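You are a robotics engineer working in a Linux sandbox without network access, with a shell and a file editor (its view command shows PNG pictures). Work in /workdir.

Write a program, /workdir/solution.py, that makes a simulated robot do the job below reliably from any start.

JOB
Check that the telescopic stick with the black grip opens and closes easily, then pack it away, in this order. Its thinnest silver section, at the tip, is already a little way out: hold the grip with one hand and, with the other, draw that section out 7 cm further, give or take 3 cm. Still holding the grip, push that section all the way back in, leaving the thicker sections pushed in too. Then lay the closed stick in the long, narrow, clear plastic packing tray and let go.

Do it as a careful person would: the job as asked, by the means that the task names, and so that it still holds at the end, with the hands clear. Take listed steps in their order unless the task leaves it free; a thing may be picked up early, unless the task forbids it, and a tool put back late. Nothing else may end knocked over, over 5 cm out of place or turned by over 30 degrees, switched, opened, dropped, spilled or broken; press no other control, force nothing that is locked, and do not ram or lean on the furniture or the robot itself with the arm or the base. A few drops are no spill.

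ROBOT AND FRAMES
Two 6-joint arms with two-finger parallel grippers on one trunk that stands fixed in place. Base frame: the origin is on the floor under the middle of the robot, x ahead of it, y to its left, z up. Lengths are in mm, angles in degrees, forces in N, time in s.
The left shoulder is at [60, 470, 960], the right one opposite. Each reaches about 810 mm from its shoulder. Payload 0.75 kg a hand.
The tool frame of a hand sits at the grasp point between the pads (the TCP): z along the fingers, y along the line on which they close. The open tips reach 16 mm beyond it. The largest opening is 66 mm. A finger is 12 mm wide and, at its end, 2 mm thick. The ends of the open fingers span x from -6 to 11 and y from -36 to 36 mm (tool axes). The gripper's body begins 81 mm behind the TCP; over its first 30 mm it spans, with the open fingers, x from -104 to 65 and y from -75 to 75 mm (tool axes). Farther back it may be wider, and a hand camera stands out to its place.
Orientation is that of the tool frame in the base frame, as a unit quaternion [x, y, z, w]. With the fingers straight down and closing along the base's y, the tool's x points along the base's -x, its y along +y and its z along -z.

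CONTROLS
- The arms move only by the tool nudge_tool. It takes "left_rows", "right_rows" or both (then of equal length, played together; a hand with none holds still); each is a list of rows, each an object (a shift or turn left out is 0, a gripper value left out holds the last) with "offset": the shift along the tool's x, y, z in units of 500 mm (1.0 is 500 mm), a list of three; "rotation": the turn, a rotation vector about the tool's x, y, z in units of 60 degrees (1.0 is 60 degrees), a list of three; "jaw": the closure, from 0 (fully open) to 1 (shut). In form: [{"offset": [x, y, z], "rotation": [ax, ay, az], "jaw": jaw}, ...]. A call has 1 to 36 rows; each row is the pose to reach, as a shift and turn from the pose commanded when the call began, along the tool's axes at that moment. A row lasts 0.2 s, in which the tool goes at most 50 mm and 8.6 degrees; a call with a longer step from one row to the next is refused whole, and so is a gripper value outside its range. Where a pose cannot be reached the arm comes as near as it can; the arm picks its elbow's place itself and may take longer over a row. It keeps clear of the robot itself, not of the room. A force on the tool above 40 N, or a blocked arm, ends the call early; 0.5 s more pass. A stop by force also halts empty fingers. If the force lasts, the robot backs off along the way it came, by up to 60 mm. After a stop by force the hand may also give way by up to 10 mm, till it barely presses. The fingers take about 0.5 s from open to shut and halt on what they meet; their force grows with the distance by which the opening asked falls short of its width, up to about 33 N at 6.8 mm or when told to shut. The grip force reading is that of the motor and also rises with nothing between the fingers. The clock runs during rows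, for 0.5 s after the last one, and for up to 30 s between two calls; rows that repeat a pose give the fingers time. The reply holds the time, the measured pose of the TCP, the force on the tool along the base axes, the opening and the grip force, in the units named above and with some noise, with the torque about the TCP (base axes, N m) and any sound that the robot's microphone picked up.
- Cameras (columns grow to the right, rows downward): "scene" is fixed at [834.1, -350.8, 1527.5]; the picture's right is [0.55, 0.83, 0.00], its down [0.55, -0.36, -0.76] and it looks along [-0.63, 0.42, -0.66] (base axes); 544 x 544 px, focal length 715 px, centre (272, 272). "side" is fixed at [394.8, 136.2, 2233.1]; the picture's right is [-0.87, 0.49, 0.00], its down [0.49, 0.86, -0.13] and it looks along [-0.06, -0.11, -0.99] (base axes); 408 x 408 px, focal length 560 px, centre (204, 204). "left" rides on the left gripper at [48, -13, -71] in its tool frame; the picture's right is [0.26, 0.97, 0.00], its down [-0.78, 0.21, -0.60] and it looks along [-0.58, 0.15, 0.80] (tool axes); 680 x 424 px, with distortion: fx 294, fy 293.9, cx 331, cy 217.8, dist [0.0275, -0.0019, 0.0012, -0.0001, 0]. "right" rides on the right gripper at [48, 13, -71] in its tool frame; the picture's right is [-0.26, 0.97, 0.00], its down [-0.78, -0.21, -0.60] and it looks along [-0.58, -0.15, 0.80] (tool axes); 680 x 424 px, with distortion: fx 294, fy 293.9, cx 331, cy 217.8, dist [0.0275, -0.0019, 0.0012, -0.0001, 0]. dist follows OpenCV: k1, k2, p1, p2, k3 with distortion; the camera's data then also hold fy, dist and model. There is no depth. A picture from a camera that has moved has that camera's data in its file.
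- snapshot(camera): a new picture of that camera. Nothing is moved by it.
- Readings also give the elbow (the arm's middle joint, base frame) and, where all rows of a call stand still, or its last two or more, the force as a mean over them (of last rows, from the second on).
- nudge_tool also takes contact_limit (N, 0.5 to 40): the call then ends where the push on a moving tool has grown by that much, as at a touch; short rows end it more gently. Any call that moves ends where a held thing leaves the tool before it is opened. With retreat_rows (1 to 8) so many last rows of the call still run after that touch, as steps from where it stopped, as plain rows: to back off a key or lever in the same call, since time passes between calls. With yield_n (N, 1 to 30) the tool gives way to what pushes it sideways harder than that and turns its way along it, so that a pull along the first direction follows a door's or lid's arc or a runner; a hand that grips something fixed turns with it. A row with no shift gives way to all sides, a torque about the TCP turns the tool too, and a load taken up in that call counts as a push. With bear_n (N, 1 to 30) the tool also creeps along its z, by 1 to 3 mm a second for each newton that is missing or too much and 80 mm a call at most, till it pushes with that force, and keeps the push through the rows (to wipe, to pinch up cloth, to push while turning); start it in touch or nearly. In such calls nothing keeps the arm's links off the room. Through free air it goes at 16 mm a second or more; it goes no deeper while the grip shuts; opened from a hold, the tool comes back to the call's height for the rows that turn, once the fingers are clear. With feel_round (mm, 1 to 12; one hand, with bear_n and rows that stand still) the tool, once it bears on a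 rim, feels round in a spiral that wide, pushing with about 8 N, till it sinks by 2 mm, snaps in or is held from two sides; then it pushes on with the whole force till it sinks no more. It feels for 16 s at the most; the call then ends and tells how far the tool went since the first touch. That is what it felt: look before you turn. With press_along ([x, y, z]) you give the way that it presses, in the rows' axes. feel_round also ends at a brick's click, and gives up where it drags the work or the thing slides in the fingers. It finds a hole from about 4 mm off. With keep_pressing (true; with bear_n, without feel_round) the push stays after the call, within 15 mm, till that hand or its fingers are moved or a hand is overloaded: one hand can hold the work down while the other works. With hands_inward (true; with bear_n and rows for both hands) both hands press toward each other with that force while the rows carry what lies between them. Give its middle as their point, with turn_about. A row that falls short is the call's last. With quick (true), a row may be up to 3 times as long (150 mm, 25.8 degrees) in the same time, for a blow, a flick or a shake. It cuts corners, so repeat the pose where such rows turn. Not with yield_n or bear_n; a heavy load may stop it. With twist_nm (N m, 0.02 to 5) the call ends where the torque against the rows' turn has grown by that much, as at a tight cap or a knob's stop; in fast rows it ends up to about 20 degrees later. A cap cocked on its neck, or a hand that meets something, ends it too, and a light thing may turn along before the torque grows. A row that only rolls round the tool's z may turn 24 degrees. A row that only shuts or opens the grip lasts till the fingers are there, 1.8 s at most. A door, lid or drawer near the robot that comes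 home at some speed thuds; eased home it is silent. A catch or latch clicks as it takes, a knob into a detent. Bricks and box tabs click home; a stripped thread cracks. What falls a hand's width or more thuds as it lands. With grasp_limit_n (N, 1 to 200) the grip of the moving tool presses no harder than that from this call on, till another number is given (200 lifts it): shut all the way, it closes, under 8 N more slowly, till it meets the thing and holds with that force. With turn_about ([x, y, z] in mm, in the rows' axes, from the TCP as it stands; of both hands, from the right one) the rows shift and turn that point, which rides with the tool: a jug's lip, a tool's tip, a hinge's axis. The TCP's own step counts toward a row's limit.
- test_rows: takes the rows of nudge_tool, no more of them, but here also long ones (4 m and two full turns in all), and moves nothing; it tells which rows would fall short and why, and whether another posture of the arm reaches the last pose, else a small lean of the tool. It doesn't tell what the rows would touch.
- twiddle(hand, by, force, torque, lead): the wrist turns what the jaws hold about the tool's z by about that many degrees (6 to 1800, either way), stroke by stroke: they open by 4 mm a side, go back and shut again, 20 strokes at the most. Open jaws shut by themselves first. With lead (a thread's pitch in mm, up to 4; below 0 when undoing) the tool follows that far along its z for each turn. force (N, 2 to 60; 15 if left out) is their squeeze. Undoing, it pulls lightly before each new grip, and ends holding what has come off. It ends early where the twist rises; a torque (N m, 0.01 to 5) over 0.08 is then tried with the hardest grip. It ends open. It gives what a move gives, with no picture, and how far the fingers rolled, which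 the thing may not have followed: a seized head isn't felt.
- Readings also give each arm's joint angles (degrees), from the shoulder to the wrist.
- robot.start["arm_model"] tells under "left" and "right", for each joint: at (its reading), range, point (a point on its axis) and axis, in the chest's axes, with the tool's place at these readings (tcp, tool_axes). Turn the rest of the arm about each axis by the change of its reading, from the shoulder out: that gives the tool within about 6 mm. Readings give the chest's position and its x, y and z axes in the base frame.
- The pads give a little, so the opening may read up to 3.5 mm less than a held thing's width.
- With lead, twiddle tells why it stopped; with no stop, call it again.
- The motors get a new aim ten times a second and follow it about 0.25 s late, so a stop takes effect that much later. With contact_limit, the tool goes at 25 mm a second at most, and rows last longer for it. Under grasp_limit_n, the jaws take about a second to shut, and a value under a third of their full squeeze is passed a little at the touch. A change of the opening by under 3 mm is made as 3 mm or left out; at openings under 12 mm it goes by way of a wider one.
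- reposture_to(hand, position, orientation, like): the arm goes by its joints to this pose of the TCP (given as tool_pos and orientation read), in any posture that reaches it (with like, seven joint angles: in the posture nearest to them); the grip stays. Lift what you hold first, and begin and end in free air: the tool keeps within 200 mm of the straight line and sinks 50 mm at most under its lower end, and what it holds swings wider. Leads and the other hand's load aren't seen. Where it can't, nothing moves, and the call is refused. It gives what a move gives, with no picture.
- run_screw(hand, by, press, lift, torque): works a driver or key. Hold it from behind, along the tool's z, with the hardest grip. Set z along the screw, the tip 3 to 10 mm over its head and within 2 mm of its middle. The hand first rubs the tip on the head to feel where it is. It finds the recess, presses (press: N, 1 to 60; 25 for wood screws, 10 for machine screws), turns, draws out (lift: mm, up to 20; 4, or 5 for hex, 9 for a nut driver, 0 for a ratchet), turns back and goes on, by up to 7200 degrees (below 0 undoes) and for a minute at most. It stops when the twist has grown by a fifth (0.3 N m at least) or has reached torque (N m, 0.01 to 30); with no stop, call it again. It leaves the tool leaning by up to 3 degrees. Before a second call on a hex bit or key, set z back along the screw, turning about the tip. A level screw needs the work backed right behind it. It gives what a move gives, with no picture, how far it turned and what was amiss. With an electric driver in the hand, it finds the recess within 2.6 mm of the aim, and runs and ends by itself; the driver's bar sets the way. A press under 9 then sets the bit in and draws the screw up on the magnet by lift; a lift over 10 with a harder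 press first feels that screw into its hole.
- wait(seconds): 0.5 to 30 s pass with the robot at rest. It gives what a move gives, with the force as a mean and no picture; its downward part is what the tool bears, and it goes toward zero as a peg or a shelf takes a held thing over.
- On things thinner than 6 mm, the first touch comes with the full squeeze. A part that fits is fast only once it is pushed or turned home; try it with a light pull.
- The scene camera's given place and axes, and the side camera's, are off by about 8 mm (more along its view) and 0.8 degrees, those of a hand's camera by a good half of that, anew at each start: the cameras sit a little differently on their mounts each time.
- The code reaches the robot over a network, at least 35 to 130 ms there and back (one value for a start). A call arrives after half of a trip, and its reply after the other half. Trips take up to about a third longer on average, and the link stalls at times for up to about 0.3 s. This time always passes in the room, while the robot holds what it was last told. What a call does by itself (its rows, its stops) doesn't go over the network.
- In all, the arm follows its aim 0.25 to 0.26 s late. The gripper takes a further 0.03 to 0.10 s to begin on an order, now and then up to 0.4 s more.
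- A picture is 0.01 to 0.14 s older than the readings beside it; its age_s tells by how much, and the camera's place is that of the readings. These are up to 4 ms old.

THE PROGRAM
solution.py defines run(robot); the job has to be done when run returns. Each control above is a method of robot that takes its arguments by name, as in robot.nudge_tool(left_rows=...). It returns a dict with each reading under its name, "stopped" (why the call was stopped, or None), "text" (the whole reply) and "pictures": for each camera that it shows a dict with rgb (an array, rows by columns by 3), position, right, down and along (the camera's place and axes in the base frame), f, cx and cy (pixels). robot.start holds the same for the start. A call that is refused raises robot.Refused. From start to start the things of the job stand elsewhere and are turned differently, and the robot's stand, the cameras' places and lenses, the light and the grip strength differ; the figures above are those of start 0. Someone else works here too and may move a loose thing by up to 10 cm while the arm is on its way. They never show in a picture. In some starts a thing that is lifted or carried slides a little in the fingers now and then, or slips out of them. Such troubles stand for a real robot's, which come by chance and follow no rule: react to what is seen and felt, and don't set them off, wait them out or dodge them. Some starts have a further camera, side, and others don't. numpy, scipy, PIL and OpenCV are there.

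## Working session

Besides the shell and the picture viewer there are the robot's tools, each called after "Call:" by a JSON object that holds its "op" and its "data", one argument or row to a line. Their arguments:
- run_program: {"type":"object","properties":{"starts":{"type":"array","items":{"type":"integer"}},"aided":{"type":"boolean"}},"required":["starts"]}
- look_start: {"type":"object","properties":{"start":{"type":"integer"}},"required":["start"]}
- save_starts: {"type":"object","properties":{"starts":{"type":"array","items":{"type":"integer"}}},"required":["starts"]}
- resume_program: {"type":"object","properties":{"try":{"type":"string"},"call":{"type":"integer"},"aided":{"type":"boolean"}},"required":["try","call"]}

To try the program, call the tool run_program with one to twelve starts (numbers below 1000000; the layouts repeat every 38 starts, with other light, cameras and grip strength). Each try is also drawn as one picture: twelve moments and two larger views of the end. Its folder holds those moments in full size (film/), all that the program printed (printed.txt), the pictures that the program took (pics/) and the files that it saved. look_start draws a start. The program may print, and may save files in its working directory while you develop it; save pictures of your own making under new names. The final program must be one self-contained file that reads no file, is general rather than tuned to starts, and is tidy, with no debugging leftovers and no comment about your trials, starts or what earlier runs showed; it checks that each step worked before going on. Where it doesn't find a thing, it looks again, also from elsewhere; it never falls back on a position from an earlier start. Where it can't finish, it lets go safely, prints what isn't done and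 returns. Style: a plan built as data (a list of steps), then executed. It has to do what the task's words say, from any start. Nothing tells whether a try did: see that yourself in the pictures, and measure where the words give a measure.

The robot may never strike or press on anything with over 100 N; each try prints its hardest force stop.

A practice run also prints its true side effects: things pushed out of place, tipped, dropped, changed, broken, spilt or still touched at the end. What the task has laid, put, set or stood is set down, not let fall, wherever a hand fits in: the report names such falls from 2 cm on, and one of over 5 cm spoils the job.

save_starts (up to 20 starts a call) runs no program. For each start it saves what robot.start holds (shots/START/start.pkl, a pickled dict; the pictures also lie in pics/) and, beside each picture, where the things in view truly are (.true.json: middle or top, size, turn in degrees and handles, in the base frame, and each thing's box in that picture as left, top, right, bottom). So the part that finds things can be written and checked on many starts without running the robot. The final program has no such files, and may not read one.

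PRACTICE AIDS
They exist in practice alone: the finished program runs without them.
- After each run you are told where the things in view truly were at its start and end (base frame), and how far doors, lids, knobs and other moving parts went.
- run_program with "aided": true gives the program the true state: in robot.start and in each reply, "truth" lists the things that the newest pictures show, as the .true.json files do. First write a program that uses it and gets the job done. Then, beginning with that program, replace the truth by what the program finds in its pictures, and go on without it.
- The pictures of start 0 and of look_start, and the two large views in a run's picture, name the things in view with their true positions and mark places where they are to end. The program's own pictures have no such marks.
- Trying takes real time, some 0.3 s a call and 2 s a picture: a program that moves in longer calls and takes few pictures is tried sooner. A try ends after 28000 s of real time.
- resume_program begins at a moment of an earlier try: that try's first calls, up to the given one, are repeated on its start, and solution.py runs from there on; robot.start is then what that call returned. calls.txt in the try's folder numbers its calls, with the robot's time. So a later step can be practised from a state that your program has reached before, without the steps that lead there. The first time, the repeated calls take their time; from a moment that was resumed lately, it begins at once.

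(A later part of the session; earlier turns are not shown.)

View /workdir/runs/016_start456028/film.png

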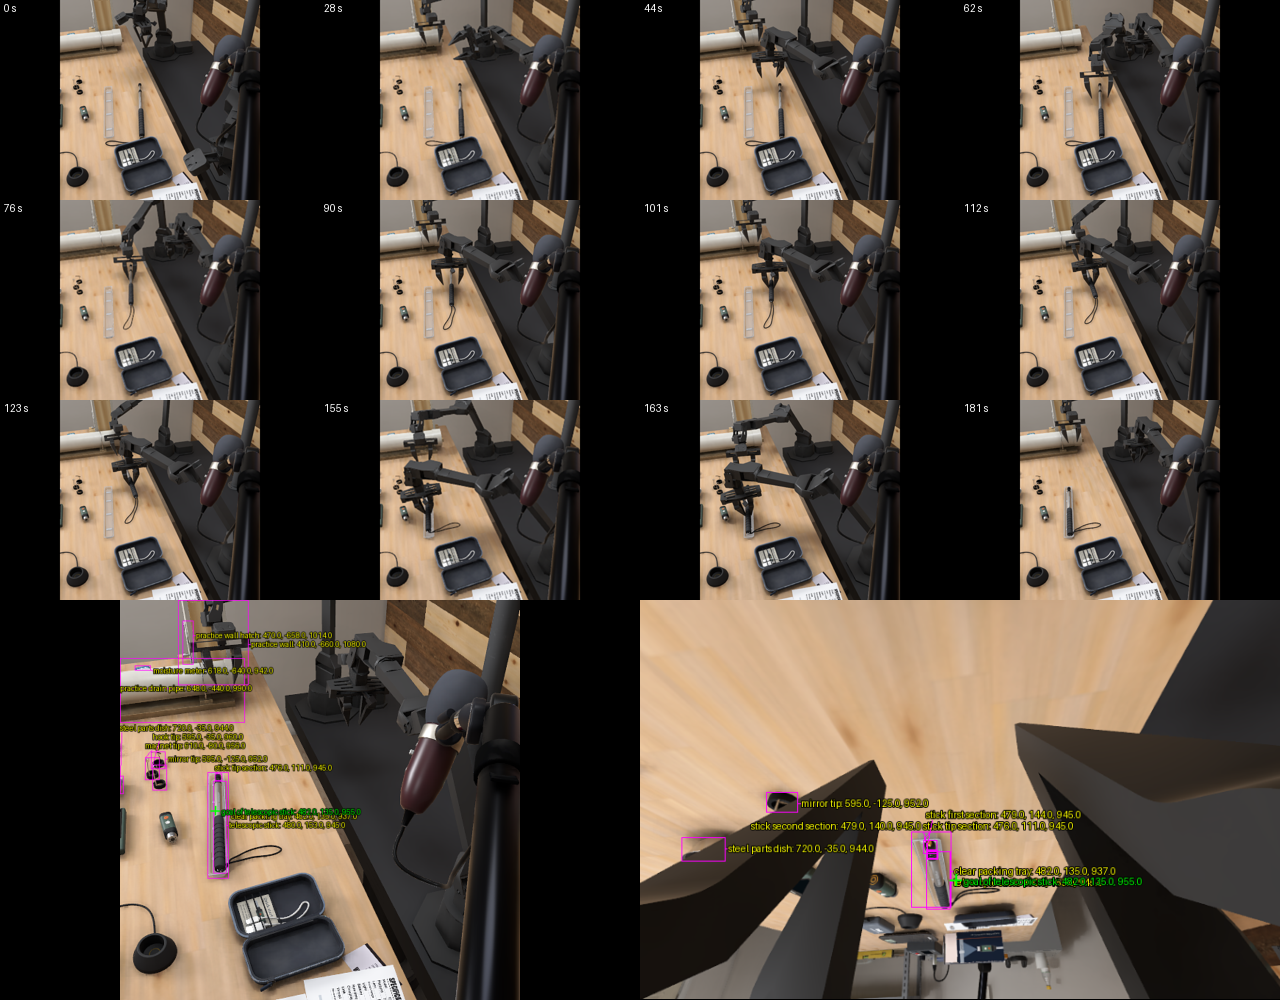

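```bash
cd /workdir && ls && ls runs | tail -30 && wc -l src/*.py
```

```text
__pycache__
dev
dump.py
dump2.py
pics
runs
shots
solution.py
src
start0
013_start2
013_start29
013_start33
014_start10
014_start2
014_start29
014_start33
015_start0
015_start1
015_start11
015_start12
015_start13
015_start14
015_start16
015_start17
015_start4
015_start5
015_start6
015_start7
016_start12230
016_start152025
016_start2121
016_start29549
016_start342026
016_start3859
016_start456028
016_start57024
016_start666
016_start760030
016_start9522
   36 src/a_head.py
  222 src/b_arms.py
  130 src/c_sight.py
  379 src/d_belief.py
  174 src/e_planner.py
  379 src/f_job.py
 1320 total
```

```bash
cd /workdir && cat src/a_head.py src/b_arms.py
```

```text
"""Try the telescopic stick (draw its tip out, push it home) and lay it in the clear tray."""
from contextlib import suppress
from dataclasses import dataclass, replace
from itertools import product

import cv2
import numpy as np
from scipy.spatial.transform import Rotation

X, Y, Z = np.eye(3)


class Trouble(Exception):
    """A step did not work out."""


def unit(v):
    return v / np.linalg.norm(v, axis=-1, keepdims=True)


def turn(vector_deg):
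    return cv2.Rodrigues(np.radians(vector_deg))[0]


def turn_of(matrix):
    return Rotation.from_matrix(matrix).as_rotvec(degrees=True)


def heading(yaw_deg):
    return turn(Z * yaw_deg) @ X


def yaw_of(v):
    return np.degrees(np.arctan2(v[1], v[0]))


# ---------------------------------------------------------------- arms

UPPER_ARM, ELBOW_OFFSET, FOREARM, WRIST_TO_TCP = 300.0, 59.55, 300.0, 200.0
JOINT_LOW = np.array([-170, -95, 24, -170, 14, -168])
JOINT_HIGH = np.array([170, 66, 172, 170, 116, 168])
HAND_TO_TOOL = np.array([[0.0, 0, 1], [0, 1, 0], [-1, 0, 0]])
COMPLIANCE = np.array([0, 0.4, 0.25, 0, 0, 0])     # degrees per N m
USUAL_PLAY = np.array([0.25, 1.7, 0.65, 0.3, 0.2, 0.3])
FULL_OPENING = 66.0
FINGERTIP = 16.0


@dataclass
class Pose:
    p: np.ndarray
    R: np.ndarray

    def __matmul__(self, other):
        return Pose(self.p + self.R @ other.p, self.R @ other.R)

    def inverse(self):
        return Pose(-self.R.T @ self.p, self.R.T)

    def carry(self, points):
        return self.p + points @ self.R.T

    def shifted(self, by):
        return Pose(self.p + by, self.R)

    def gap(self, other):
        """Distance (mm) and angle (degrees) to another pose."""
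        return np.linalg.norm(other.p - self.p), np.linalg.norm(turn_of(self.R.T @ other.R))

    def towards(self, other, share):
        return Pose(self.p + share * (other.p - self.p), self.R @ turn(share * turn_of(self.R.T @ other.R)))


def off_by(pose, goal):
    """The distance between two poses, in which height counts for less."""
    return np.linalg.norm((goal.p - pose.p) * [1, 1, 0.7])


def straddling(yaw, pitch):
    """Tool axes for fingers that close across a level line, with the camera looking and the fingers leaning along it."""
    return turn(Z * yaw) @ turn(-Y * pitch) @ np.diag([-1.0, 1, -1])


def as_row(origin, pose):
    move = origin.inverse() @ pose
    return {"offset": (move.p / 500).tolist(), "rotation": (turn_of(move.R) / 60).tolist()}


def shoulder_load(q):
    """Friction grows as the arm leans forward."""
    return 1 + 0.8 * np.sin(np.radians(max(q[1], 0)))


class Arm:
    """Kinematics of one arm, and the commands that get it to a pose in spite of the friction in its joints."""

    def __init__(self, name, readings):
        self.name = name
        self.sign = -1 if name == "left" else 1
        self.shoulder = np.array(readings["arm_model"][name]["point"][1]) + [0, 0, readings["chest position"][2]]
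        self.play, self.lead = np.zeros(6), np.zeros(6)
        self.wary = False
        self.read(readings)

    def read(self, readings):
        self.pose = Pose(np.array(readings[self.name + "_tool_pos"], float),
                         Rotation.from_quat(readings[self.name + "_orientation"]).as_matrix())
        self.width, self.force = readings[self.name + "_gripper_width"], np.array(readings[self.name + "_ft_force"])
        self.joints = self.solve(self.pose)

    def recover(self):
        """After a stop, the load on shoulder and elbow tells how far their commands lie off."""
        def wrist(q):
            return self.tool(q).carry(-WRIST_TO_TCP * Z)

        torques = np.array([wrist(self.joints + e) - wrist(self.joints) for e in np.eye(6)]) @ self.force / np.radians(1000)
        self.lead, self.wary = np.clip(-COMPLIANCE * torques, -self.play_at(self.joints) / 2, self.play_at(self.joints) / 2), True

    def play_at(self, q):
        """How far each joint's command can move before the joint does."""
        return self.play * shoulder_load(q)

    def links(self, q):
        """Top corner of the upper arm, and the tool's pose."""
        waist = turn(Z * self.sign * q[0])
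        upper, fore = waist @ turn(Y * q[1]), waist @ turn(Y * (q[1] + q[2] - 90))
        corner = self.shoulder + upper[:, 2] * UPPER_ARM
        wrist = corner + upper[:, 0] * ELBOW_OFFSET + fore[:, 0] * FOREARM
        hand = fore @ turn(X * self.sign * q[3]) @ turn(Y * q[4]) @ turn(X * self.sign * q[5])
        return corner, Pose(wrist + hand[:, 0] * WRIST_TO_TCP, hand @ HAND_TO_TOOL)

    def tool(self, q):
        return self.links(q)[1]

    def solve(self, pose):
        """Joint angles for a pose; the arm is straight where the pose is too far."""
        wrist = pose.p - pose.R[:, 2] * WRIST_TO_TCP - self.shoulder
        span, upper = np.linalg.norm(wrist), np.hypot(UPPER_ARM, ELBOW_OFFSET)
        rise = np.degrees(np.arcsin(wrist[2] / span))
        at_shoulder, at_wrist = (np.degrees(np.arccos(min(1.0, (a * a + span * span - b * b) / (2 * a * span))))
                                 for a, b in ((upper, FOREARM), (FOREARM, upper)))
        lean = 90 - np.degrees(np.arctan2(ELBOW_OFFSET, UPPER_ARM)) - rise - at_shoulder
        bend = 90 - lean - rise + at_wrist
        fore = turn(Z * yaw_of(wrist)) @ turn(Y * (lean + bend - 90))
        roll, pitch, spin = Rotation.from_matrix(fore.T @ pose.R @ HAND_TO_TOOL.T).as_euler("XYX", degrees=True)
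        return np.array([self.sign * yaw_of(wrist), lean, bend, self.sign * roll, pitch, self.sign * spin])

    def line(self, pose, step):
        """Joint angles along the straight way to a pose."""
        distance, angle = self.pose.gap(pose)
        count = int(np.ceil(max(distance / step, angle / min(5.5, step / 4), 1)))
        return [self.solve(self.pose.towards(pose, k / count)) for k in range(1, count + 1)]

    def swing(self, q):
        """Joint angles along an even turn of all joints to q."""
        start = self.joints
        fine = [self.tool(start + (q - start) * share) for share in np.linspace(0, 1, 21)]
        distance, angle = 20 * np.max([a.gap(b) for a, b in zip(fine, fine[1:])], axis=0)
        count = int(np.ceil(max(distance / 28, angle / 5.5, 1)))
        return [start + (q - start) * k / count for k in range(1, count + 1)]

    def legs(self, path):
        """Where the arm is nearly straight, the friction of shoulder and elbow together reads as a collision.

        So in short moves, and in all moves once the arm has been stopped, they take turns, the lifting one first.
        """
        legs = [[self.joints]]
        take_turns = self.wary or abs(path[-1][1] - self.joints[1]) < 3
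        for before, q in zip([self.joints] + path, path):
            change = q - before
            if take_turns and change[1] * change[2] < 0 and min(abs(change[1:3])) > 0.04 and q[2] < 58:
                count, lifting = int(np.ceil(abs(change[1]) / 2)), 1 if change[1] < 0 else 2
                lift = change[lifting] / count * (np.eye(6)[lifting] - np.eye(6)[4])
                for foot in before + np.outer(np.arange(count), change / count):
                    legs += [[foot, foot + lift], [foot + lift, foot + change / count]]
                legs.append([q])
            else:
                legs[-1].append(q)
        return [leg for leg in legs if len(leg) > 1]

    def commands(self, legs, vigour):
        """The tool's commanded poses from the present one on: a moving joint is led by half its play, and then let rest."""
        joints = []
        for leg in legs:
            lead = np.zeros(6)
            for before, q in zip(leg, leg[1:]):
                lead = np.where(np.abs(q - before) > 0.04, np.sign(q - before) * vigour * self.play_at(q) / 2, lead)
                joints.append(q + lead)
            joints.append(joints[-1])
        poses = [self.tool(self.joints + self.lead)]
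        for pose in map(self.tool, joints + [legs[-1][-1]]):
            previous = poses[-1]
            distance, angle = previous.gap(pose)
            parts = int(np.ceil(max(distance / 48, angle / 8.2, 1)))
            poses += [previous.towards(pose, part / parts) for part in range(1, parts + 1)]
        return poses


class Body:
    """Moves the two arms. Each motion gives the reason why it ended early, or None."""

    def __init__(self, robot):
        self.robot = robot
        self.left, self.right = Arm("left", robot.start), Arm("right", robot.start)
        self.arms = (self.left, self.right)

    def other(self, arm):
        return self.right if arm is self.left else self.left

    def send(self, arm, rows):
        reply = self.robot.nudge_tool(**{arm.name + "_rows": rows})
        for each in self.arms:
            each.read(reply)
        stopped = reply["stopped"] or ("out of reach" if "out of reach" in reply["text"] else None)
        if stopped:
            arm.recover()
        return stopped

    def follow(self, arm, legs, vigour=1.0):
        poses, arm.lead = arm.commands(legs, vigour), np.zeros(6)
        for first in range(0, len(poses) - 1, 36):
            stopped = self.send(arm, [as_row(poses[first], pose) for pose in poses[first + 1:first + 37]])
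            if stopped:
                return stopped
        return None

    def glide(self, arm, pose, step=28.0, straight=False, vigour=1.0):
        """Move a hand along a line."""
        path = arm.line(pose, step)
        if np.any(path[-1] < JOINT_LOW - 4) or np.any(path[-1] > JOINT_HIGH + 3):
            return "out of reach"
        return self.follow(arm, [[arm.joints] + path] if straight else arm.legs(path), vigour)

    def swing(self, arm, posture):
        return self.follow(arm, arm.legs(arm.swing(posture)))

    def settle(self, arm, pose, within=1.5, step=28.0):
        """Go to a pose through free air, and correct until the readings are there."""
        for vigour in (0.9, 0.8, 0.8, 0.7, 0.7):
            stopped = self.glide(arm, pose, step, vigour=vigour)
            if stopped or (off_by(arm.pose, pose) < within and arm.pose.gap(pose)[1] < 0.45 * within):
                break
        return stopped

    def jaws(self, arm, opening):
        row = {"offset": [0, 0, 0], "rotation": [0, 0, 0], "jaw": float(np.clip(1 - opening / FULL_OPENING, 0, 1))}
        return self.send(arm, [row, row])

    def measure_play(self, arm):
        """Rock the joints to and fro: what a joint falls short on the way back is its play."""
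        rock = np.array([1.5, -4.0, -3.0, 2.0, 2.5, 2.0])
        for way in (1, -1):
            start = arm.joints
            if self.follow(arm, [[start + way * rock * share for share in np.linspace(0, 1, 4)]]):
                return
        measured = (np.abs(rock) - np.abs(arm.joints - start)) / shoulder_load(start)
        arm.play = (USUAL_PLAY + np.clip(measured, 0.5 * USUAL_PLAY, 1.6 * USUAL_PLAY)) / 2
        arm.lead = -np.sign(rock) * arm.play_at(start) / 2
```

```bash
cd /workdir && cat src/e_planner.py
```

```text
# ---------------------------------------------------------------- choosing holds and places

DRAW = 70.0
BALANCE, CAP_STATION = 20.0, 161.0
HOVER = 35.0
CARRY_HEIGHT = TABLE_TOP + 37
LOW_ELBOW = 1192.0      # a microphone hangs over the left shoulder: that arm works stretched, with its elbow low
RIGHTMOST_TIP = -330.0
REGRASP_COST = 20.0


def rolled(pose, roll):
    return Pose(pose.p, pose.R @ turn(X * roll))


@dataclass(frozen=True)
class Hold:
    """A hand across the stick, its fingertips `bite` past the axis. The left looks toward the tip, the right toward the butt."""
    arm: Arm
    station: float
    pitch: float
    bite: float = 8.0

    def on(self, stick):
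        """The hand's pose for a pose of the stick."""
        axes, lean = straddling(0 if self.arm.name == "left" else 180, self.pitch), np.radians(self.pitch)
        behind = FINGERTIP + (5.5 * abs(np.sin(lean)) - self.bite) / np.cos(lean)
        return stick @ Pose(self.station * X - behind * axes[:, 2], axes)

    @property
    def nose(self):
        """How far the hand's body juts out along the stick, the way it looks."""
        lean = np.radians(self.pitch)
        return 104 * np.cos(lean) - (75 if self.pitch > 0 else 135) * np.sin(lean)


def cheapest(options, cost):
    """The option of least cost, with that cost; the cost is infinite where none will do."""
    return min(((option, cost(option)) for option in options), key=lambda pair: pair[1], default=(None, np.inf))


class Planner:
    def __init__(self, body, belief):
        self.left, self.right, self.belief = body.left, body.right, belief

    def strain(self, arm, *poses):
        """A cost for postures near the joints' limits or with the left elbow high; infinite if out of reach."""
        joints = np.array([self.belief.joints_for(arm, pose) for pose in poses])
        margin = min((joints - JOINT_LOW).min(), (JOINT_HIGH - joints).min())
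        if margin < 0:
            return np.inf
        elbow = max(arm.links(q)[0][2] for q in joints) if arm is self.left else 0
        return 1.5 * max(0.0, 8 - margin) + max(0.0, elbow - LOW_ELBOW)

    def pick_cost(self, hold, stick):
        hand = hold.on(stick)
        cramped = max(0.0, 34 - self.belief.gap_to_tray(stick.carry(hold.station * X)))
        return self.strain(hold.arm, hand, hand.shifted(HOVER * Z)) + cramped

    def fitted(self, hold, stick):
        """The hold, and the opening on the way down, that keep the fingers off the tray's walls."""
        axis = stick.carry(hold.station * X)
        gap = self.belief.gap_to_tray(axis)
        bite = np.clip(axis[2] - TABLE_TOP - TRAY_HEIGHT + 4, 4, hold.bite) if gap == 0 else hold.bite
        clear_above = axis[2] - bite > TABLE_TOP + TRAY_HEIGHT + 2
        return replace(hold, bite=bite), 44.0 if clear_above else np.clip(2 * gap - 18, 27, 44)

    # ---- at the tray

    def in_tray(self, above=0.0):
        """The pose of the closed stick in the tray, with its tip toward the robot's right."""
        tray = self.belief.place(self.belief.tray)
        along = -np.sign(tray.R[1, 0]) * tray.R[:, 0]
        middle = tray.p - along * (STICK_REAR + STICK_FRONT) / 2
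        return lying(middle[0], middle[1], yaw_of(along), TABLE_TOP + TRAY_FLOOR + GRIP[2] + above)

    def release_place(self, roll, higher=0.0):
        """Where the stick is let go: the fingers do not fit into the tray, and the lower one just clears its rim."""
        return rolled(self.in_tray(9.5 + abs(roll) / 7 + higher) @ Pose(-Y * roll / 14, np.eye(3)), roll)

    def roll_in_tray(self, arm, hand_for):
        """The least roll about the stick with which a hand gets it to the tray, and its cost."""
        return cheapest(range(-12, 51, 4), lambda roll: roll ** 2 / 25 + self.strain(
            arm, hand_for(self.release_place(roll)), hand_for(self.release_place(roll, 15))))

    def carrying_holds(self):
        """Holds near enough to the balance point for the stick not to droop, each with its cost at the tray."""
        holds = [Hold(self.left, station, pitch) for station in (-12, -28) for pitch in range(-8, 33, 8)]
        holds += [Hold(self.right, station, pitch) for station in (32, 46, 60) for pitch in range(0, 33, 8)]
        return {hold: self.roll_in_tray(hold.arm, hold.on)[1] + 0.1 * abs(hold.station - BALANCE) + hold.pitch ** 2 / 130
                for hold in holds}

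    def grips(self):
        """The left hand's holds on the grip that leave room for the other hand, at their cost with or without a new hold later."""
        holds = self.carrying_holds()
        later = min(min(holds.values()), 100) + REGRASP_COST
        return {hold: min(cost, later + hold.pitch ** 2 / 130) for hold, cost in holds.items()
                if hold.arm is self.left and hold.station + hold.nose <= 85}

    def watching(self, arm):
        """A posture in which a free hand's camera sees its own end of the tray."""
        stick = self.in_tray()
        way, station = (1, STICK_REAR) if arm is self.left else (-1, STICK_FRONT)
        end, along = stick.carry(station * X), yaw_of(way * stick.R[:, 0])

        def pose(option):
            aside, back, pitch = option
            return Pose(end - back * heading(along + way * aside) + 65 * Z, straddling(along + way * aside, pitch))

        option, cost = cheapest(product(range(-20, 71, 10), (45, 75, 105, 150, 200), (0, 15, 28)),
                                lambda o: self.strain(arm, pose(o)) + 0.2 * abs(o[0]) + 0.15 * o[1] + 0.1 * abs(o[2] - 15)
                                + 0.2 * max(0.0, RIGHTMOST_TIP - pose(o).p[1]))
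        return self.belief.joints_for(arm, pose(option)) if cost < 60 else None

    # ---- between the table's edge and the tray

    def direct_hold(self, holds, stick):
        """The best hold on the stick as it lies, and what it costs beyond the best of all."""
        hold, cost = cheapest(holds, lambda hold: holds[hold] + self.pick_cost(hold, stick))
        return hold, cost - min(holds.values()) if np.isfinite(cost) else cost

    def work_place(self, holds, stick, way_cost):
        """A place on the bare table where one of the best holds is easily taken."""
        edge, best = self.belief.table_edge(), sorted(holds, key=holds.get)[:4]

        def cost(place):
            easy = min(holds[hold] + self.pick_cost(hold, place) for hold in best)
            return easy if np.isinf(easy) else (
                easy + way_cost(place) + 0.02 * stick.gap(place)[0] + 0.05 * abs(place.p[0] - edge - 110)
                + np.interp(self.belief.stick_gap(place), (0, 20, 50), (60, 9, 0))
                + 0.2 * max(0.0, RIGHTMOST_TIP + CAP_STATION + DRAW + 30 - place.p[1]))

        places = product((60, 85, 110, 135, 160, 200, 240), range(-190, 220, 12), (-90, -100))
        return cheapest((lying(edge + inward, y, yaw) for inward, y, yaw in places), cost)

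    def in_the_way(self, stick, place):
        """Whether the stick would meet the tray if it were slid to a place."""
        room = np.clip(self.belief.stick_gap(stick) - 3, 1, 22)
        return min(self.belief.stick_gap(stick.towards(place, share)) for share in (0, 0.25, 0.5, 0.75, 1)) < room

    def stroke(self, stick, goal):
        """The hold that gets the stick farthest toward a goal, and the place it gets to.

        A hold far from the balance point can only slide the stick, and so cannot take it past the tray.
        """
        holds = [Hold(self.right, *option) for option in product((-20, 32, 60, 90, 118), (8, 20, 32))]
        holds += [Hold(self.left, *option) for option in product((-75, -45, -20, 0, 32, 60, 90), (-20, -10, 0, 12, 24))]
        nearest = self.belief.table_edge() + 55
        places = [stick.towards(goal, share).shifted(-X * back) for share in np.linspace(0.1, 1, 19) for back in (0, 25, 50)]
        places = [(place, self.in_the_way(stick, place)) for place in places if place.p[0] > nearest and self.belief.stick_gap(place) > 14]
        starts = {hold: self.pick_cost(hold, stick) + 0.04 * abs(hold.station - BALANCE) + hold.pitch ** 2 / 300 for hold in holds}
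        options = [(hold, place) for hold in sorted(holds, key=starts.get)[:16] for place, blocked in places
                   if not blocked or abs(hold.station - BALANCE) < 50]
        option, cost = cheapest(options, lambda o: starts[o[0]] + self.pick_cost(*o) + 0.25 * o[1].gap(goal)[0])
        return option if np.isfinite(cost) else None

    def presenting(self, grip, hand_for, stick, farthest):
        """Where to hold the stick out, and the right hand's pitch, so that it gets to the cap all the way."""
        def cost(option):
            place, pitch = option
            shut, drawn = Hold(self.right, CAP_STATION, pitch), Hold(self.right, CAP_STATION + farthest, pitch)
            if grip.station + grip.nose + shut.nose + 25 > CAP_STATION:
                return np.inf
            return (self.strain(self.left, hand_for(place)) + 0.03 * stick.gap(place)[0] + 0.1 * stick.gap(place)[1]
                    + self.strain(self.right, shut.on(place), shut.on(place).shifted(HOVER * Z), drawn.on(place))
                    + 0.2 * max(0.0, RIGHTMOST_TIP - drawn.on(place).p[1]) + 0.1 * pitch
                    + 0.3 * max(0.0, 30 - self.belief.stick_gap(place)))

        edge = self.belief.table_edge()
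        places = [lying(edge + inward, stick.p[1] + aside, -90, CARRY_HEIGHT)
                  for inward in range(70, 231, 20) for aside in range(-120, 100, 15)]
        return cheapest(product(places, (16, 24, 32)), cost)
```

```bash
cd /workdir && cat src/f_job.py
```

```text
# ---------------------------------------------------------------- the job

RIGHT_READY = (20, 0, 92, 19, 81, -72)
LEFT_READY, LEFT_ASIDE = (57, 38, 42, 0, 92, -33), (85, 38, 42, 0, 92, -5)
FOLDED = (-54, 166, -80, 92, 0)
# A left hand that starts beyond the microphone folds back and turns round behind it.
BEHIND_MICROPHONE = [(-70, -30, 120, 0, 95, -20), (-75, -45, 145, -60, 85, 0), (-75, *FOLDED), (104, *FOLDED),
                     (104, -5, 125, -80, 92, 0), (98, 12, 98, -80, 92, 0), (80, 28, 66, -75, 88, 0), (58, 36, 45, -35, 85, -10)]
LOOKOUTS = [(LEFT_ASIDE, RIGHT_READY), (LEFT_ASIDE, (42, 15, 68, 0, 90, -48)), ((57, 38, 42, 0, 92, 95), (20, 15, 68, 0, 90, -50))]
HALF_OPEN = 44.0
SHUT = 1.8


class Job:
    def __init__(self, robot):
        self.robot, self.body = robot, Body(robot)
        self.left, self.right = self.body.arms
        self.belief = Belief(self.body, robot.start)
        self.stick, self.tray = self.belief.stick, self.belief.tray
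        self.planner = Planner(self.body, self.belief)
        self.fixed_cameras = [name for name in ("scene", "side") if name in robot.start["pictures"]]
        left_way = BEHIND_MICROPHONE * bool(self.left.joints[0] < 0) + [LEFT_READY]
        self.way_in = [(self.right, RIGHT_READY)] + [(self.left, posture) for posture in left_way]
        self.first_out = self.hold = self.cap_pitch = None
        self.drawn = self.pushed = False

    # ---- looking

    def pictures(self, *arms):
        self.belief.allow_for_travel()
        names = [arm.name for arm in arms] + self.fixed_cameras
        views = [View(name, self.robot.snapshot(camera=name)["pictures"][name]) for name in names]
        for view in views[:len(arms)]:
            self.belief.observe_fingers(view)
        return views

    def look(self, *arms):
        """Look with the fixed cameras and those of some hands; gives the good matches of the stick and of the tray."""
        views = self.pictures(*arms)
        return self.belief.update(views, self.stick), self.belief.update(views, self.tray)

    def stick_place(self):
        return self.belief.place(self.stick)

    def off_place(self, place):
        """How far the closed stick's ends are from where they would be at a place: along, across and in height."""
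        ends = np.outer([STICK_REAR, STICK_FRONT], X)
        return np.abs((self.stick_place().carry(ends) - place.carry(ends)) @ turn(Z * yaw_of(place.R[:, 0]))).max(0)

    def hand_for(self, place):
        """Where the hand that holds the stick has to be for the stick to be at a place."""
        return place @ self.stick_place().inverse() @ self.belief.hand(self.stick.holder)

    # ---- moving

    def insist(self, arm, motion):
        """Make a motion, going on after a stop or two."""
        for _ in range(3):
            stopped = motion()
            self.check_hold()
            if not stopped:
                return
        raise Trouble(f"the {arm.name} arm did not get there ({stopped})")

    def check_hold(self):
        if self.stick.holder and self.stick.holder.width < 10:
            self.let_go()
            raise Trouble("the stick slipped out of the fingers")

    def move(self, arm, pose, within=1.5, step=28.0):
        """Take a hand along a line to where it truly is to be."""
        self.insist(arm, lambda: self.body.settle(arm, self.belief.reading_for(arm, pose), within, step))

    def jaws(self, arm, opening):
        self.insist(arm, lambda: self.body.jaws(arm, opening))

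    def rise(self, arm):
        """Lift an empty hand until its fingertips are clear above the stick."""
        hand = self.belief.hand(arm)
        near = self.stick.anchor is not None and np.linalg.norm(self.stick_place().inverse().carry(hand.p)[1:]) < 50
        missing = (self.stick_place().p[2] if near else TABLE_TOP + GRIP[2]) + 42 - hand.p[2]
        if missing > 8:
            self.move(arm, hand.shifted(missing * Z), within=7)

    def travel(self, arm, posture):
        if np.abs(arm.joints - posture).max() > 3.5:
            self.rise(arm)
            self.insist(arm, lambda: self.body.swing(arm, np.array(posture, float)))

    def clear_away(self, arm):
        self.travel(arm, LEFT_ASIDE if arm is self.left else RIGHT_READY)

    # ---- handling the stick

    def reach(self, hold):
        """Bring an open hand down around the stick, looking and correcting on the way."""
        arm, anchor, heights = hold.arm, self.stick.anchor, (0,)
        planned_cost = self.planner.pick_cost(hold, self.stick_place())
        fitted, opening = self.planner.fitted(hold, self.stick_place())
        if arm.width < opening - 4 or self.belief.hand(arm).gap(fitted.on(self.stick_place()))[0] > 25:
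            self.travel(arm, self.belief.joints_for(arm, hold.on(self.stick_place()).shifted(HOVER * Z)))
            heights = HOVER, 20, 0
        for height in heights:
            wanted = FULL_OPENING if height == HOVER and arm.name not in self.belief.calibrated else opening
            if abs(arm.width - wanted) > 4:
                self.jaws(arm, wanted)
            tolerance = 2.2 + height / 10 * opening / HALF_OPEN
            for _ in range(5):
                self.move(arm, fitted.on(self.stick_place()).shifted(height * Z), within=0.8 * tolerance)
                seen, _ = self.look(arm)
                if arm.name not in seen:
                    raise Trouble(f"the {arm.name} hand does not see the stick")
                if self.stick.anchor is not anchor or self.planner.pick_cost(hold, self.stick_place()) > planned_cost + 12:
                    raise Trouble("things lie otherwise than was planned for")
                fitted, opening = self.planner.fitted(hold, self.stick_place())
                hand, goal = self.belief.hand(arm), fitted.on(self.stick_place()).shifted(height * Z)
                distance = off_by(hand, goal)
                if distance < tolerance and hand.gap(goal)[1] < tolerance + 0.5:
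                    break
            if distance > 2.5 * tolerance:
                raise Trouble(f"the {arm.name} hand stays {distance:.0f} mm off the stick")
        return opening

    def close_on(self, hold):
        opening = self.reach(hold)
        self.jaws(hold.arm, 0)
        if not -4 < hold.arm.width - 2 * radius_at(hold.station) < 3:
            self.jaws(hold.arm, opening)
            self.rise(hold.arm)
            raise Trouble(f"the {hold.arm.name} hand did not get hold of the stick")

    def take(self, hold):
        """Grasp the lying stick, which the pads then centre and align."""
        self.clear_away(self.body.other(hold.arm))
        self.close_on(hold)
        held = self.belief.hand(hold.arm).inverse() @ self.stick_place()
        along, across = unit(held.R[:, 0] * [1, 0, 1]), np.sign(held.R[1, 1]) * Y
        anchor = Pose(held.carry(hold.station * X) * [1, 0, 1], np.column_stack([along, across, np.cross(along, across)]))
        self.belief.put(self.stick, anchor, hold.station, [2, 0.4, 1.5, 0.6, 1.0, 0.5], hold.arm)
        self.hold = hold

    def let_go(self, opening=HALF_OPEN):
        arm = self.stick.holder
        self.belief.lay(self.stick, self.stick_place(), (4, 4, 1.5, 0.5))
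        self.hold, self.drawn = None, self.pushed
        self.jaws(arm, opening)

    def lift(self):
        """Raise the held stick, and see that it hangs level and high enough to pass over the tray."""
        for _ in range(3):
            here = self.stick_place()
            place = lying(*here.p[:2], yaw_of(here.R[:, 0]), CARRY_HEIGHT)
            place = rolled(place, turn_of(place.R.T @ here.R)[0])
            if self.off_place(place)[2] < 6:
                return
            self.move(self.hold.arm, self.hand_for(place), within=4, step=14)
            self.look(self.hold.arm)
        if self.off_place(place)[2] > 9:
            raise Trouble("the stick droops in the fingers")

    def carry(self, place, height):
        self.move(self.hold.arm, self.hand_for(place.shifted((height - place.p[2]) * Z)), within=4, step=18)

    def set_down(self, place):
        arm, here = self.hold.arm, self.stick_place()
        if self.planner.in_the_way(here, place):
            self.lift()
        elif here.p[2] < place.p[2] + 3:
            self.move(arm, self.belief.hand(arm).shifted(6 * Z), within=4)
        self.carry(place, self.stick_place().p[2])
        self.move(arm, self.hand_for(place), within=3, step=10)
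        self.let_go(self.planner.fitted(self.hold, place)[1])
        self.rise(arm)
        self.look(arm)

    def put_back(self, holds):
        """Lay the held stick on the bare table, where one of these holds can be taken."""
        arm, here = self.hold.arm, self.stick_place()
        self.clear_away(self.body.other(arm))
        place, cost = self.planner.work_place(
            holds, here, lambda place: self.planner.strain(arm, self.hand_for(place), self.hand_for(place).shifted(HOVER * Z)))
        if not np.isfinite(cost):
            raise Trouble("there is no place to lay the stick down")
        self.set_down(place)

    def fetch(self, holds_now):
        """Shift the stick, by either hand, until one of the best holds is easy; then take that."""
        if self.hold:
            self.put_back(holds_now())
        for strokes in range(6):
            holds, here = holds_now(), self.stick_place()
            hold, extra = self.planner.direct_hold(holds, here)
            if extra < 8 or strokes == 5:
                break
            goal, cost = self.planner.work_place(holds, here, lambda place: 15 * self.planner.in_the_way(here, place))
            stroke = self.planner.stroke(here, goal) if np.isfinite(cost) else None
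            if stroke is None or here.gap(stroke[1])[0] < 8:
                break
            self.take(stroke[0])
            self.set_down(stroke[1])
        if not np.isfinite(extra):
            raise Trouble("the stick cannot be brought within reach")
        self.take(hold)

    def slide_tip(self, goal, tolerance, press=0.0):
        """With the right hand on the cap, slide the tip section until it is seen to be `goal` mm out.

        The soft arms give, so the hand is sent beyond the goal; to `press` it home, that much farther and back.
        """
        give = 9.0
        for _ in range(4):
            self.close_on(Hold(self.right, CAP_STATION + self.belief.out(), self.cap_pitch))
            distance = goal - self.belief.out()
            way = -1 if press else np.sign(distance)
            for shift in [distance + way * (give + press)] + [press] * bool(press):
                hand = self.belief.hand(self.right).shifted(shift * self.stick_place().R[:, 0])
                self.body.glide(self.right, self.belief.reading_for(self.right, hand), step=7, straight=True)
            self.belief.expect_out(max(goal, 1.0), 3 + abs(distance) / 20)
            self.belief.loosen("stick", [2, 0, 0.5, 0.5, 1.5, 0])
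            self.body.jaws(self.right, HALF_OPEN)
            self.check_hold()
            seen, _ = self.look(self.right, self.left)
            if any(match.found("cap") >= 4 for match in seen.values()) and abs(self.belief.out() - goal) < tolerance:
                return
            give += np.clip(way * (goal - self.belief.out()), 3, 12)
        raise Trouble(f"the tip section stays {self.belief.out():.0f} mm out instead of {goal:.0f} mm")

    # ---- what is still to do

    def untried(self):
        return not self.pushed or self.belief.out() > 2 * SHUT

    def unpacked(self):
        return self.hold is not None or np.any(self.off_place(self.planner.in_tray()) > (7, 10, 5))

    def holds_grip(self):
        return self.hold is not None and self.hold in self.planner.grips()

    def hold_gets_to_tray(self):
        if self.hold is None or abs(self.hold.station - BALANCE) > 50:
            return False
        _, cost = self.planner.roll_in_tray(self.hold.arm, self.hand_for)
        return cost <= min(self.planner.carrying_holds().values()) + REGRASP_COST

    # ---- the steps

    def get_ready(self):
        while self.way_in:
            self.travel(*self.way_in[0])
            del self.way_in[0]
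        for arm in self.body.arms:
            self.body.measure_play(arm)

    def find(self):
        for lookout in [None] + LOOKOUTS:
            for arm, posture in zip(self.body.arms, lookout or ()):
                if arm is not self.stick.holder:
                    self.travel(arm, posture)
            views = self.pictures(*self.body.arms) if lookout or self.first_out else self.pictures()
            stick_seen, tray_seen = (self.belief.update(views, thing) for thing in (self.stick, self.tray))
            if stick_seen and tray_seen:
                self.first_out = self.first_out or self.belief.out()
                return
        if not stick_seen or self.tray.lost:
            raise Trouble(f"the {'tray' if stick_seen else 'stick'} is not to be seen")

    def take_grip(self):
        self.fetch(self.planner.grips)

    def hold_out(self):
        self.lift()
        (place, self.cap_pitch), cost = self.planner.presenting(self.hold, self.hand_for, self.stick_place(), self.first_out + DRAW)
        if not np.isfinite(cost):
            raise Trouble("the right hand cannot get to the tip")
        if np.any(self.off_place(place) > 7):
            self.rise(self.right)
            self.carry(place, CARRY_HEIGHT)
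            self.look(self.left, self.right)

    def draw_tip(self):
        if self.belief.out() > self.first_out + 15:
            self.slide_tip(self.first_out, 10)
        self.slide_tip(self.first_out + DRAW, 12)
        self.drawn = True

    def push_tip(self):
        self.slide_tip(0.0, SHUT, press=16)
        self.pushed = True

    def take_for_tray(self):
        if not np.isfinite(min(self.planner.carrying_holds().values())):
            raise Trouble("the tray is out of reach")
        self.fetch(self.planner.carrying_holds)

    def pack(self):
        arm, other, anchor = self.hold.arm, self.body.other(self.hold.arm), self.tray.anchor
        self.clear_away(other)
        self.lift()
        roll, cost = self.planner.roll_in_tray(arm, self.hand_for)
        if not np.isfinite(cost):
            raise Trouble("the tray is out of reach with this hold")
        self.carry(self.planner.release_place(roll), CARRY_HEIGHT + roll / 7)
        if (posture := self.planner.watching(other)) is not None:
            self.travel(other, posture)
        for higher, tolerance in ((10, (3.0, 3.5, 6.0)), (0, (2.5, 3.0, 4.0))):
            for moves in range(7):
                stick_seen, _ = self.look(arm, other)
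                if not stick_seen or self.tray.lost or self.tray.anchor is not anchor:
                    raise Trouble("the tray or the stick is not where it was")
                place = self.planner.release_place(roll, higher)
                if np.all(self.off_place(place) / tolerance < 1 + moves / 10) or moves == 6:
                    break
                self.move(arm, self.hand_for(place), within=0.8 * tolerance[0], step=10)
        if np.any(self.off_place(place) > (4.5, 6, 7)):
            raise Trouble("the stick does not get in line with the tray")
        self.let_go(arm.width + 9)
        self.body.glide(arm, arm.pose @ Pose(-28 * Z, np.eye(3)), step=10, straight=True)
        self.look(arm, other)

    def check(self):
        for arm in (self.right, self.left):
            self.clear_away(arm)
        self.find()
        if self.unpacked() or self.untried():
            raise Trouble("the stick does not lie closed in the tray")

    def leave_safely(self):
        """Lay down what is held, and take the hands away."""
        with suppress(Trouble, self.robot.Refused):
            if self.hold:
                self.put_back({self.hold: 0.0})
        with suppress(Trouble, self.robot.Refused):
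            if self.hold:
                self.move(self.hold.arm, self.belief.hand(self.hold.arm).shifted((self.planner.in_tray(9).p - self.stick_place().p) * Z))
        if self.hold:
            self.let_go()
        for arm in () if self.way_in else (self.right, self.left):
            with suppress(Trouble, self.robot.Refused):
                self.clear_away(arm)


@dataclass
class Step:
    purpose: str
    action: callable
    needed: callable = lambda job: True


PLAN = [
    Step("bring both hands over the table", Job.get_ready, lambda job: job.way_in),
    Step("find the stick and the tray", Job.find),
    Step("take the black grip in the left hand", Job.take_grip, lambda job: job.untried() and not job.holds_grip()),
    Step("hold the tip out to the right hand", Job.hold_out, Job.untried),
    Step("draw the tip section out by 7 cm", Job.draw_tip, lambda job: not job.drawn),
    Step("push the tip section all the way in", Job.push_tip, Job.untried),
    Step("take a hold that gets to the tray", Job.take_for_tray, lambda job: job.unpacked() and not job.hold_gets_to_tray()),
    Step("lay the stick in the tray", Job.pack, Job.unpacked),
    Step("clear the hands away and see that the stick lies in the tray", Job.check),
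]
PASSES = 12


def run(robot):
    """Go through the plan; after a setback go through it again, leaving out what is done."""
    job, index = Job(robot), 0
    for _ in range(PASSES):
        try:
            for index, step in enumerate(PLAN):
                if step.needed(job):
                    step.action(job)
        except (Trouble, robot.Refused) as trouble:
            print(f"Setback while trying to {PLAN[index].purpose}: {trouble}.")
        else:
            print("The stick has been opened and closed, and lies in the tray.")
            return
    job.leave_safely()
    print("Not done: " + "; ".join(step.purpose for step in PLAN[index:]) + ".")
```

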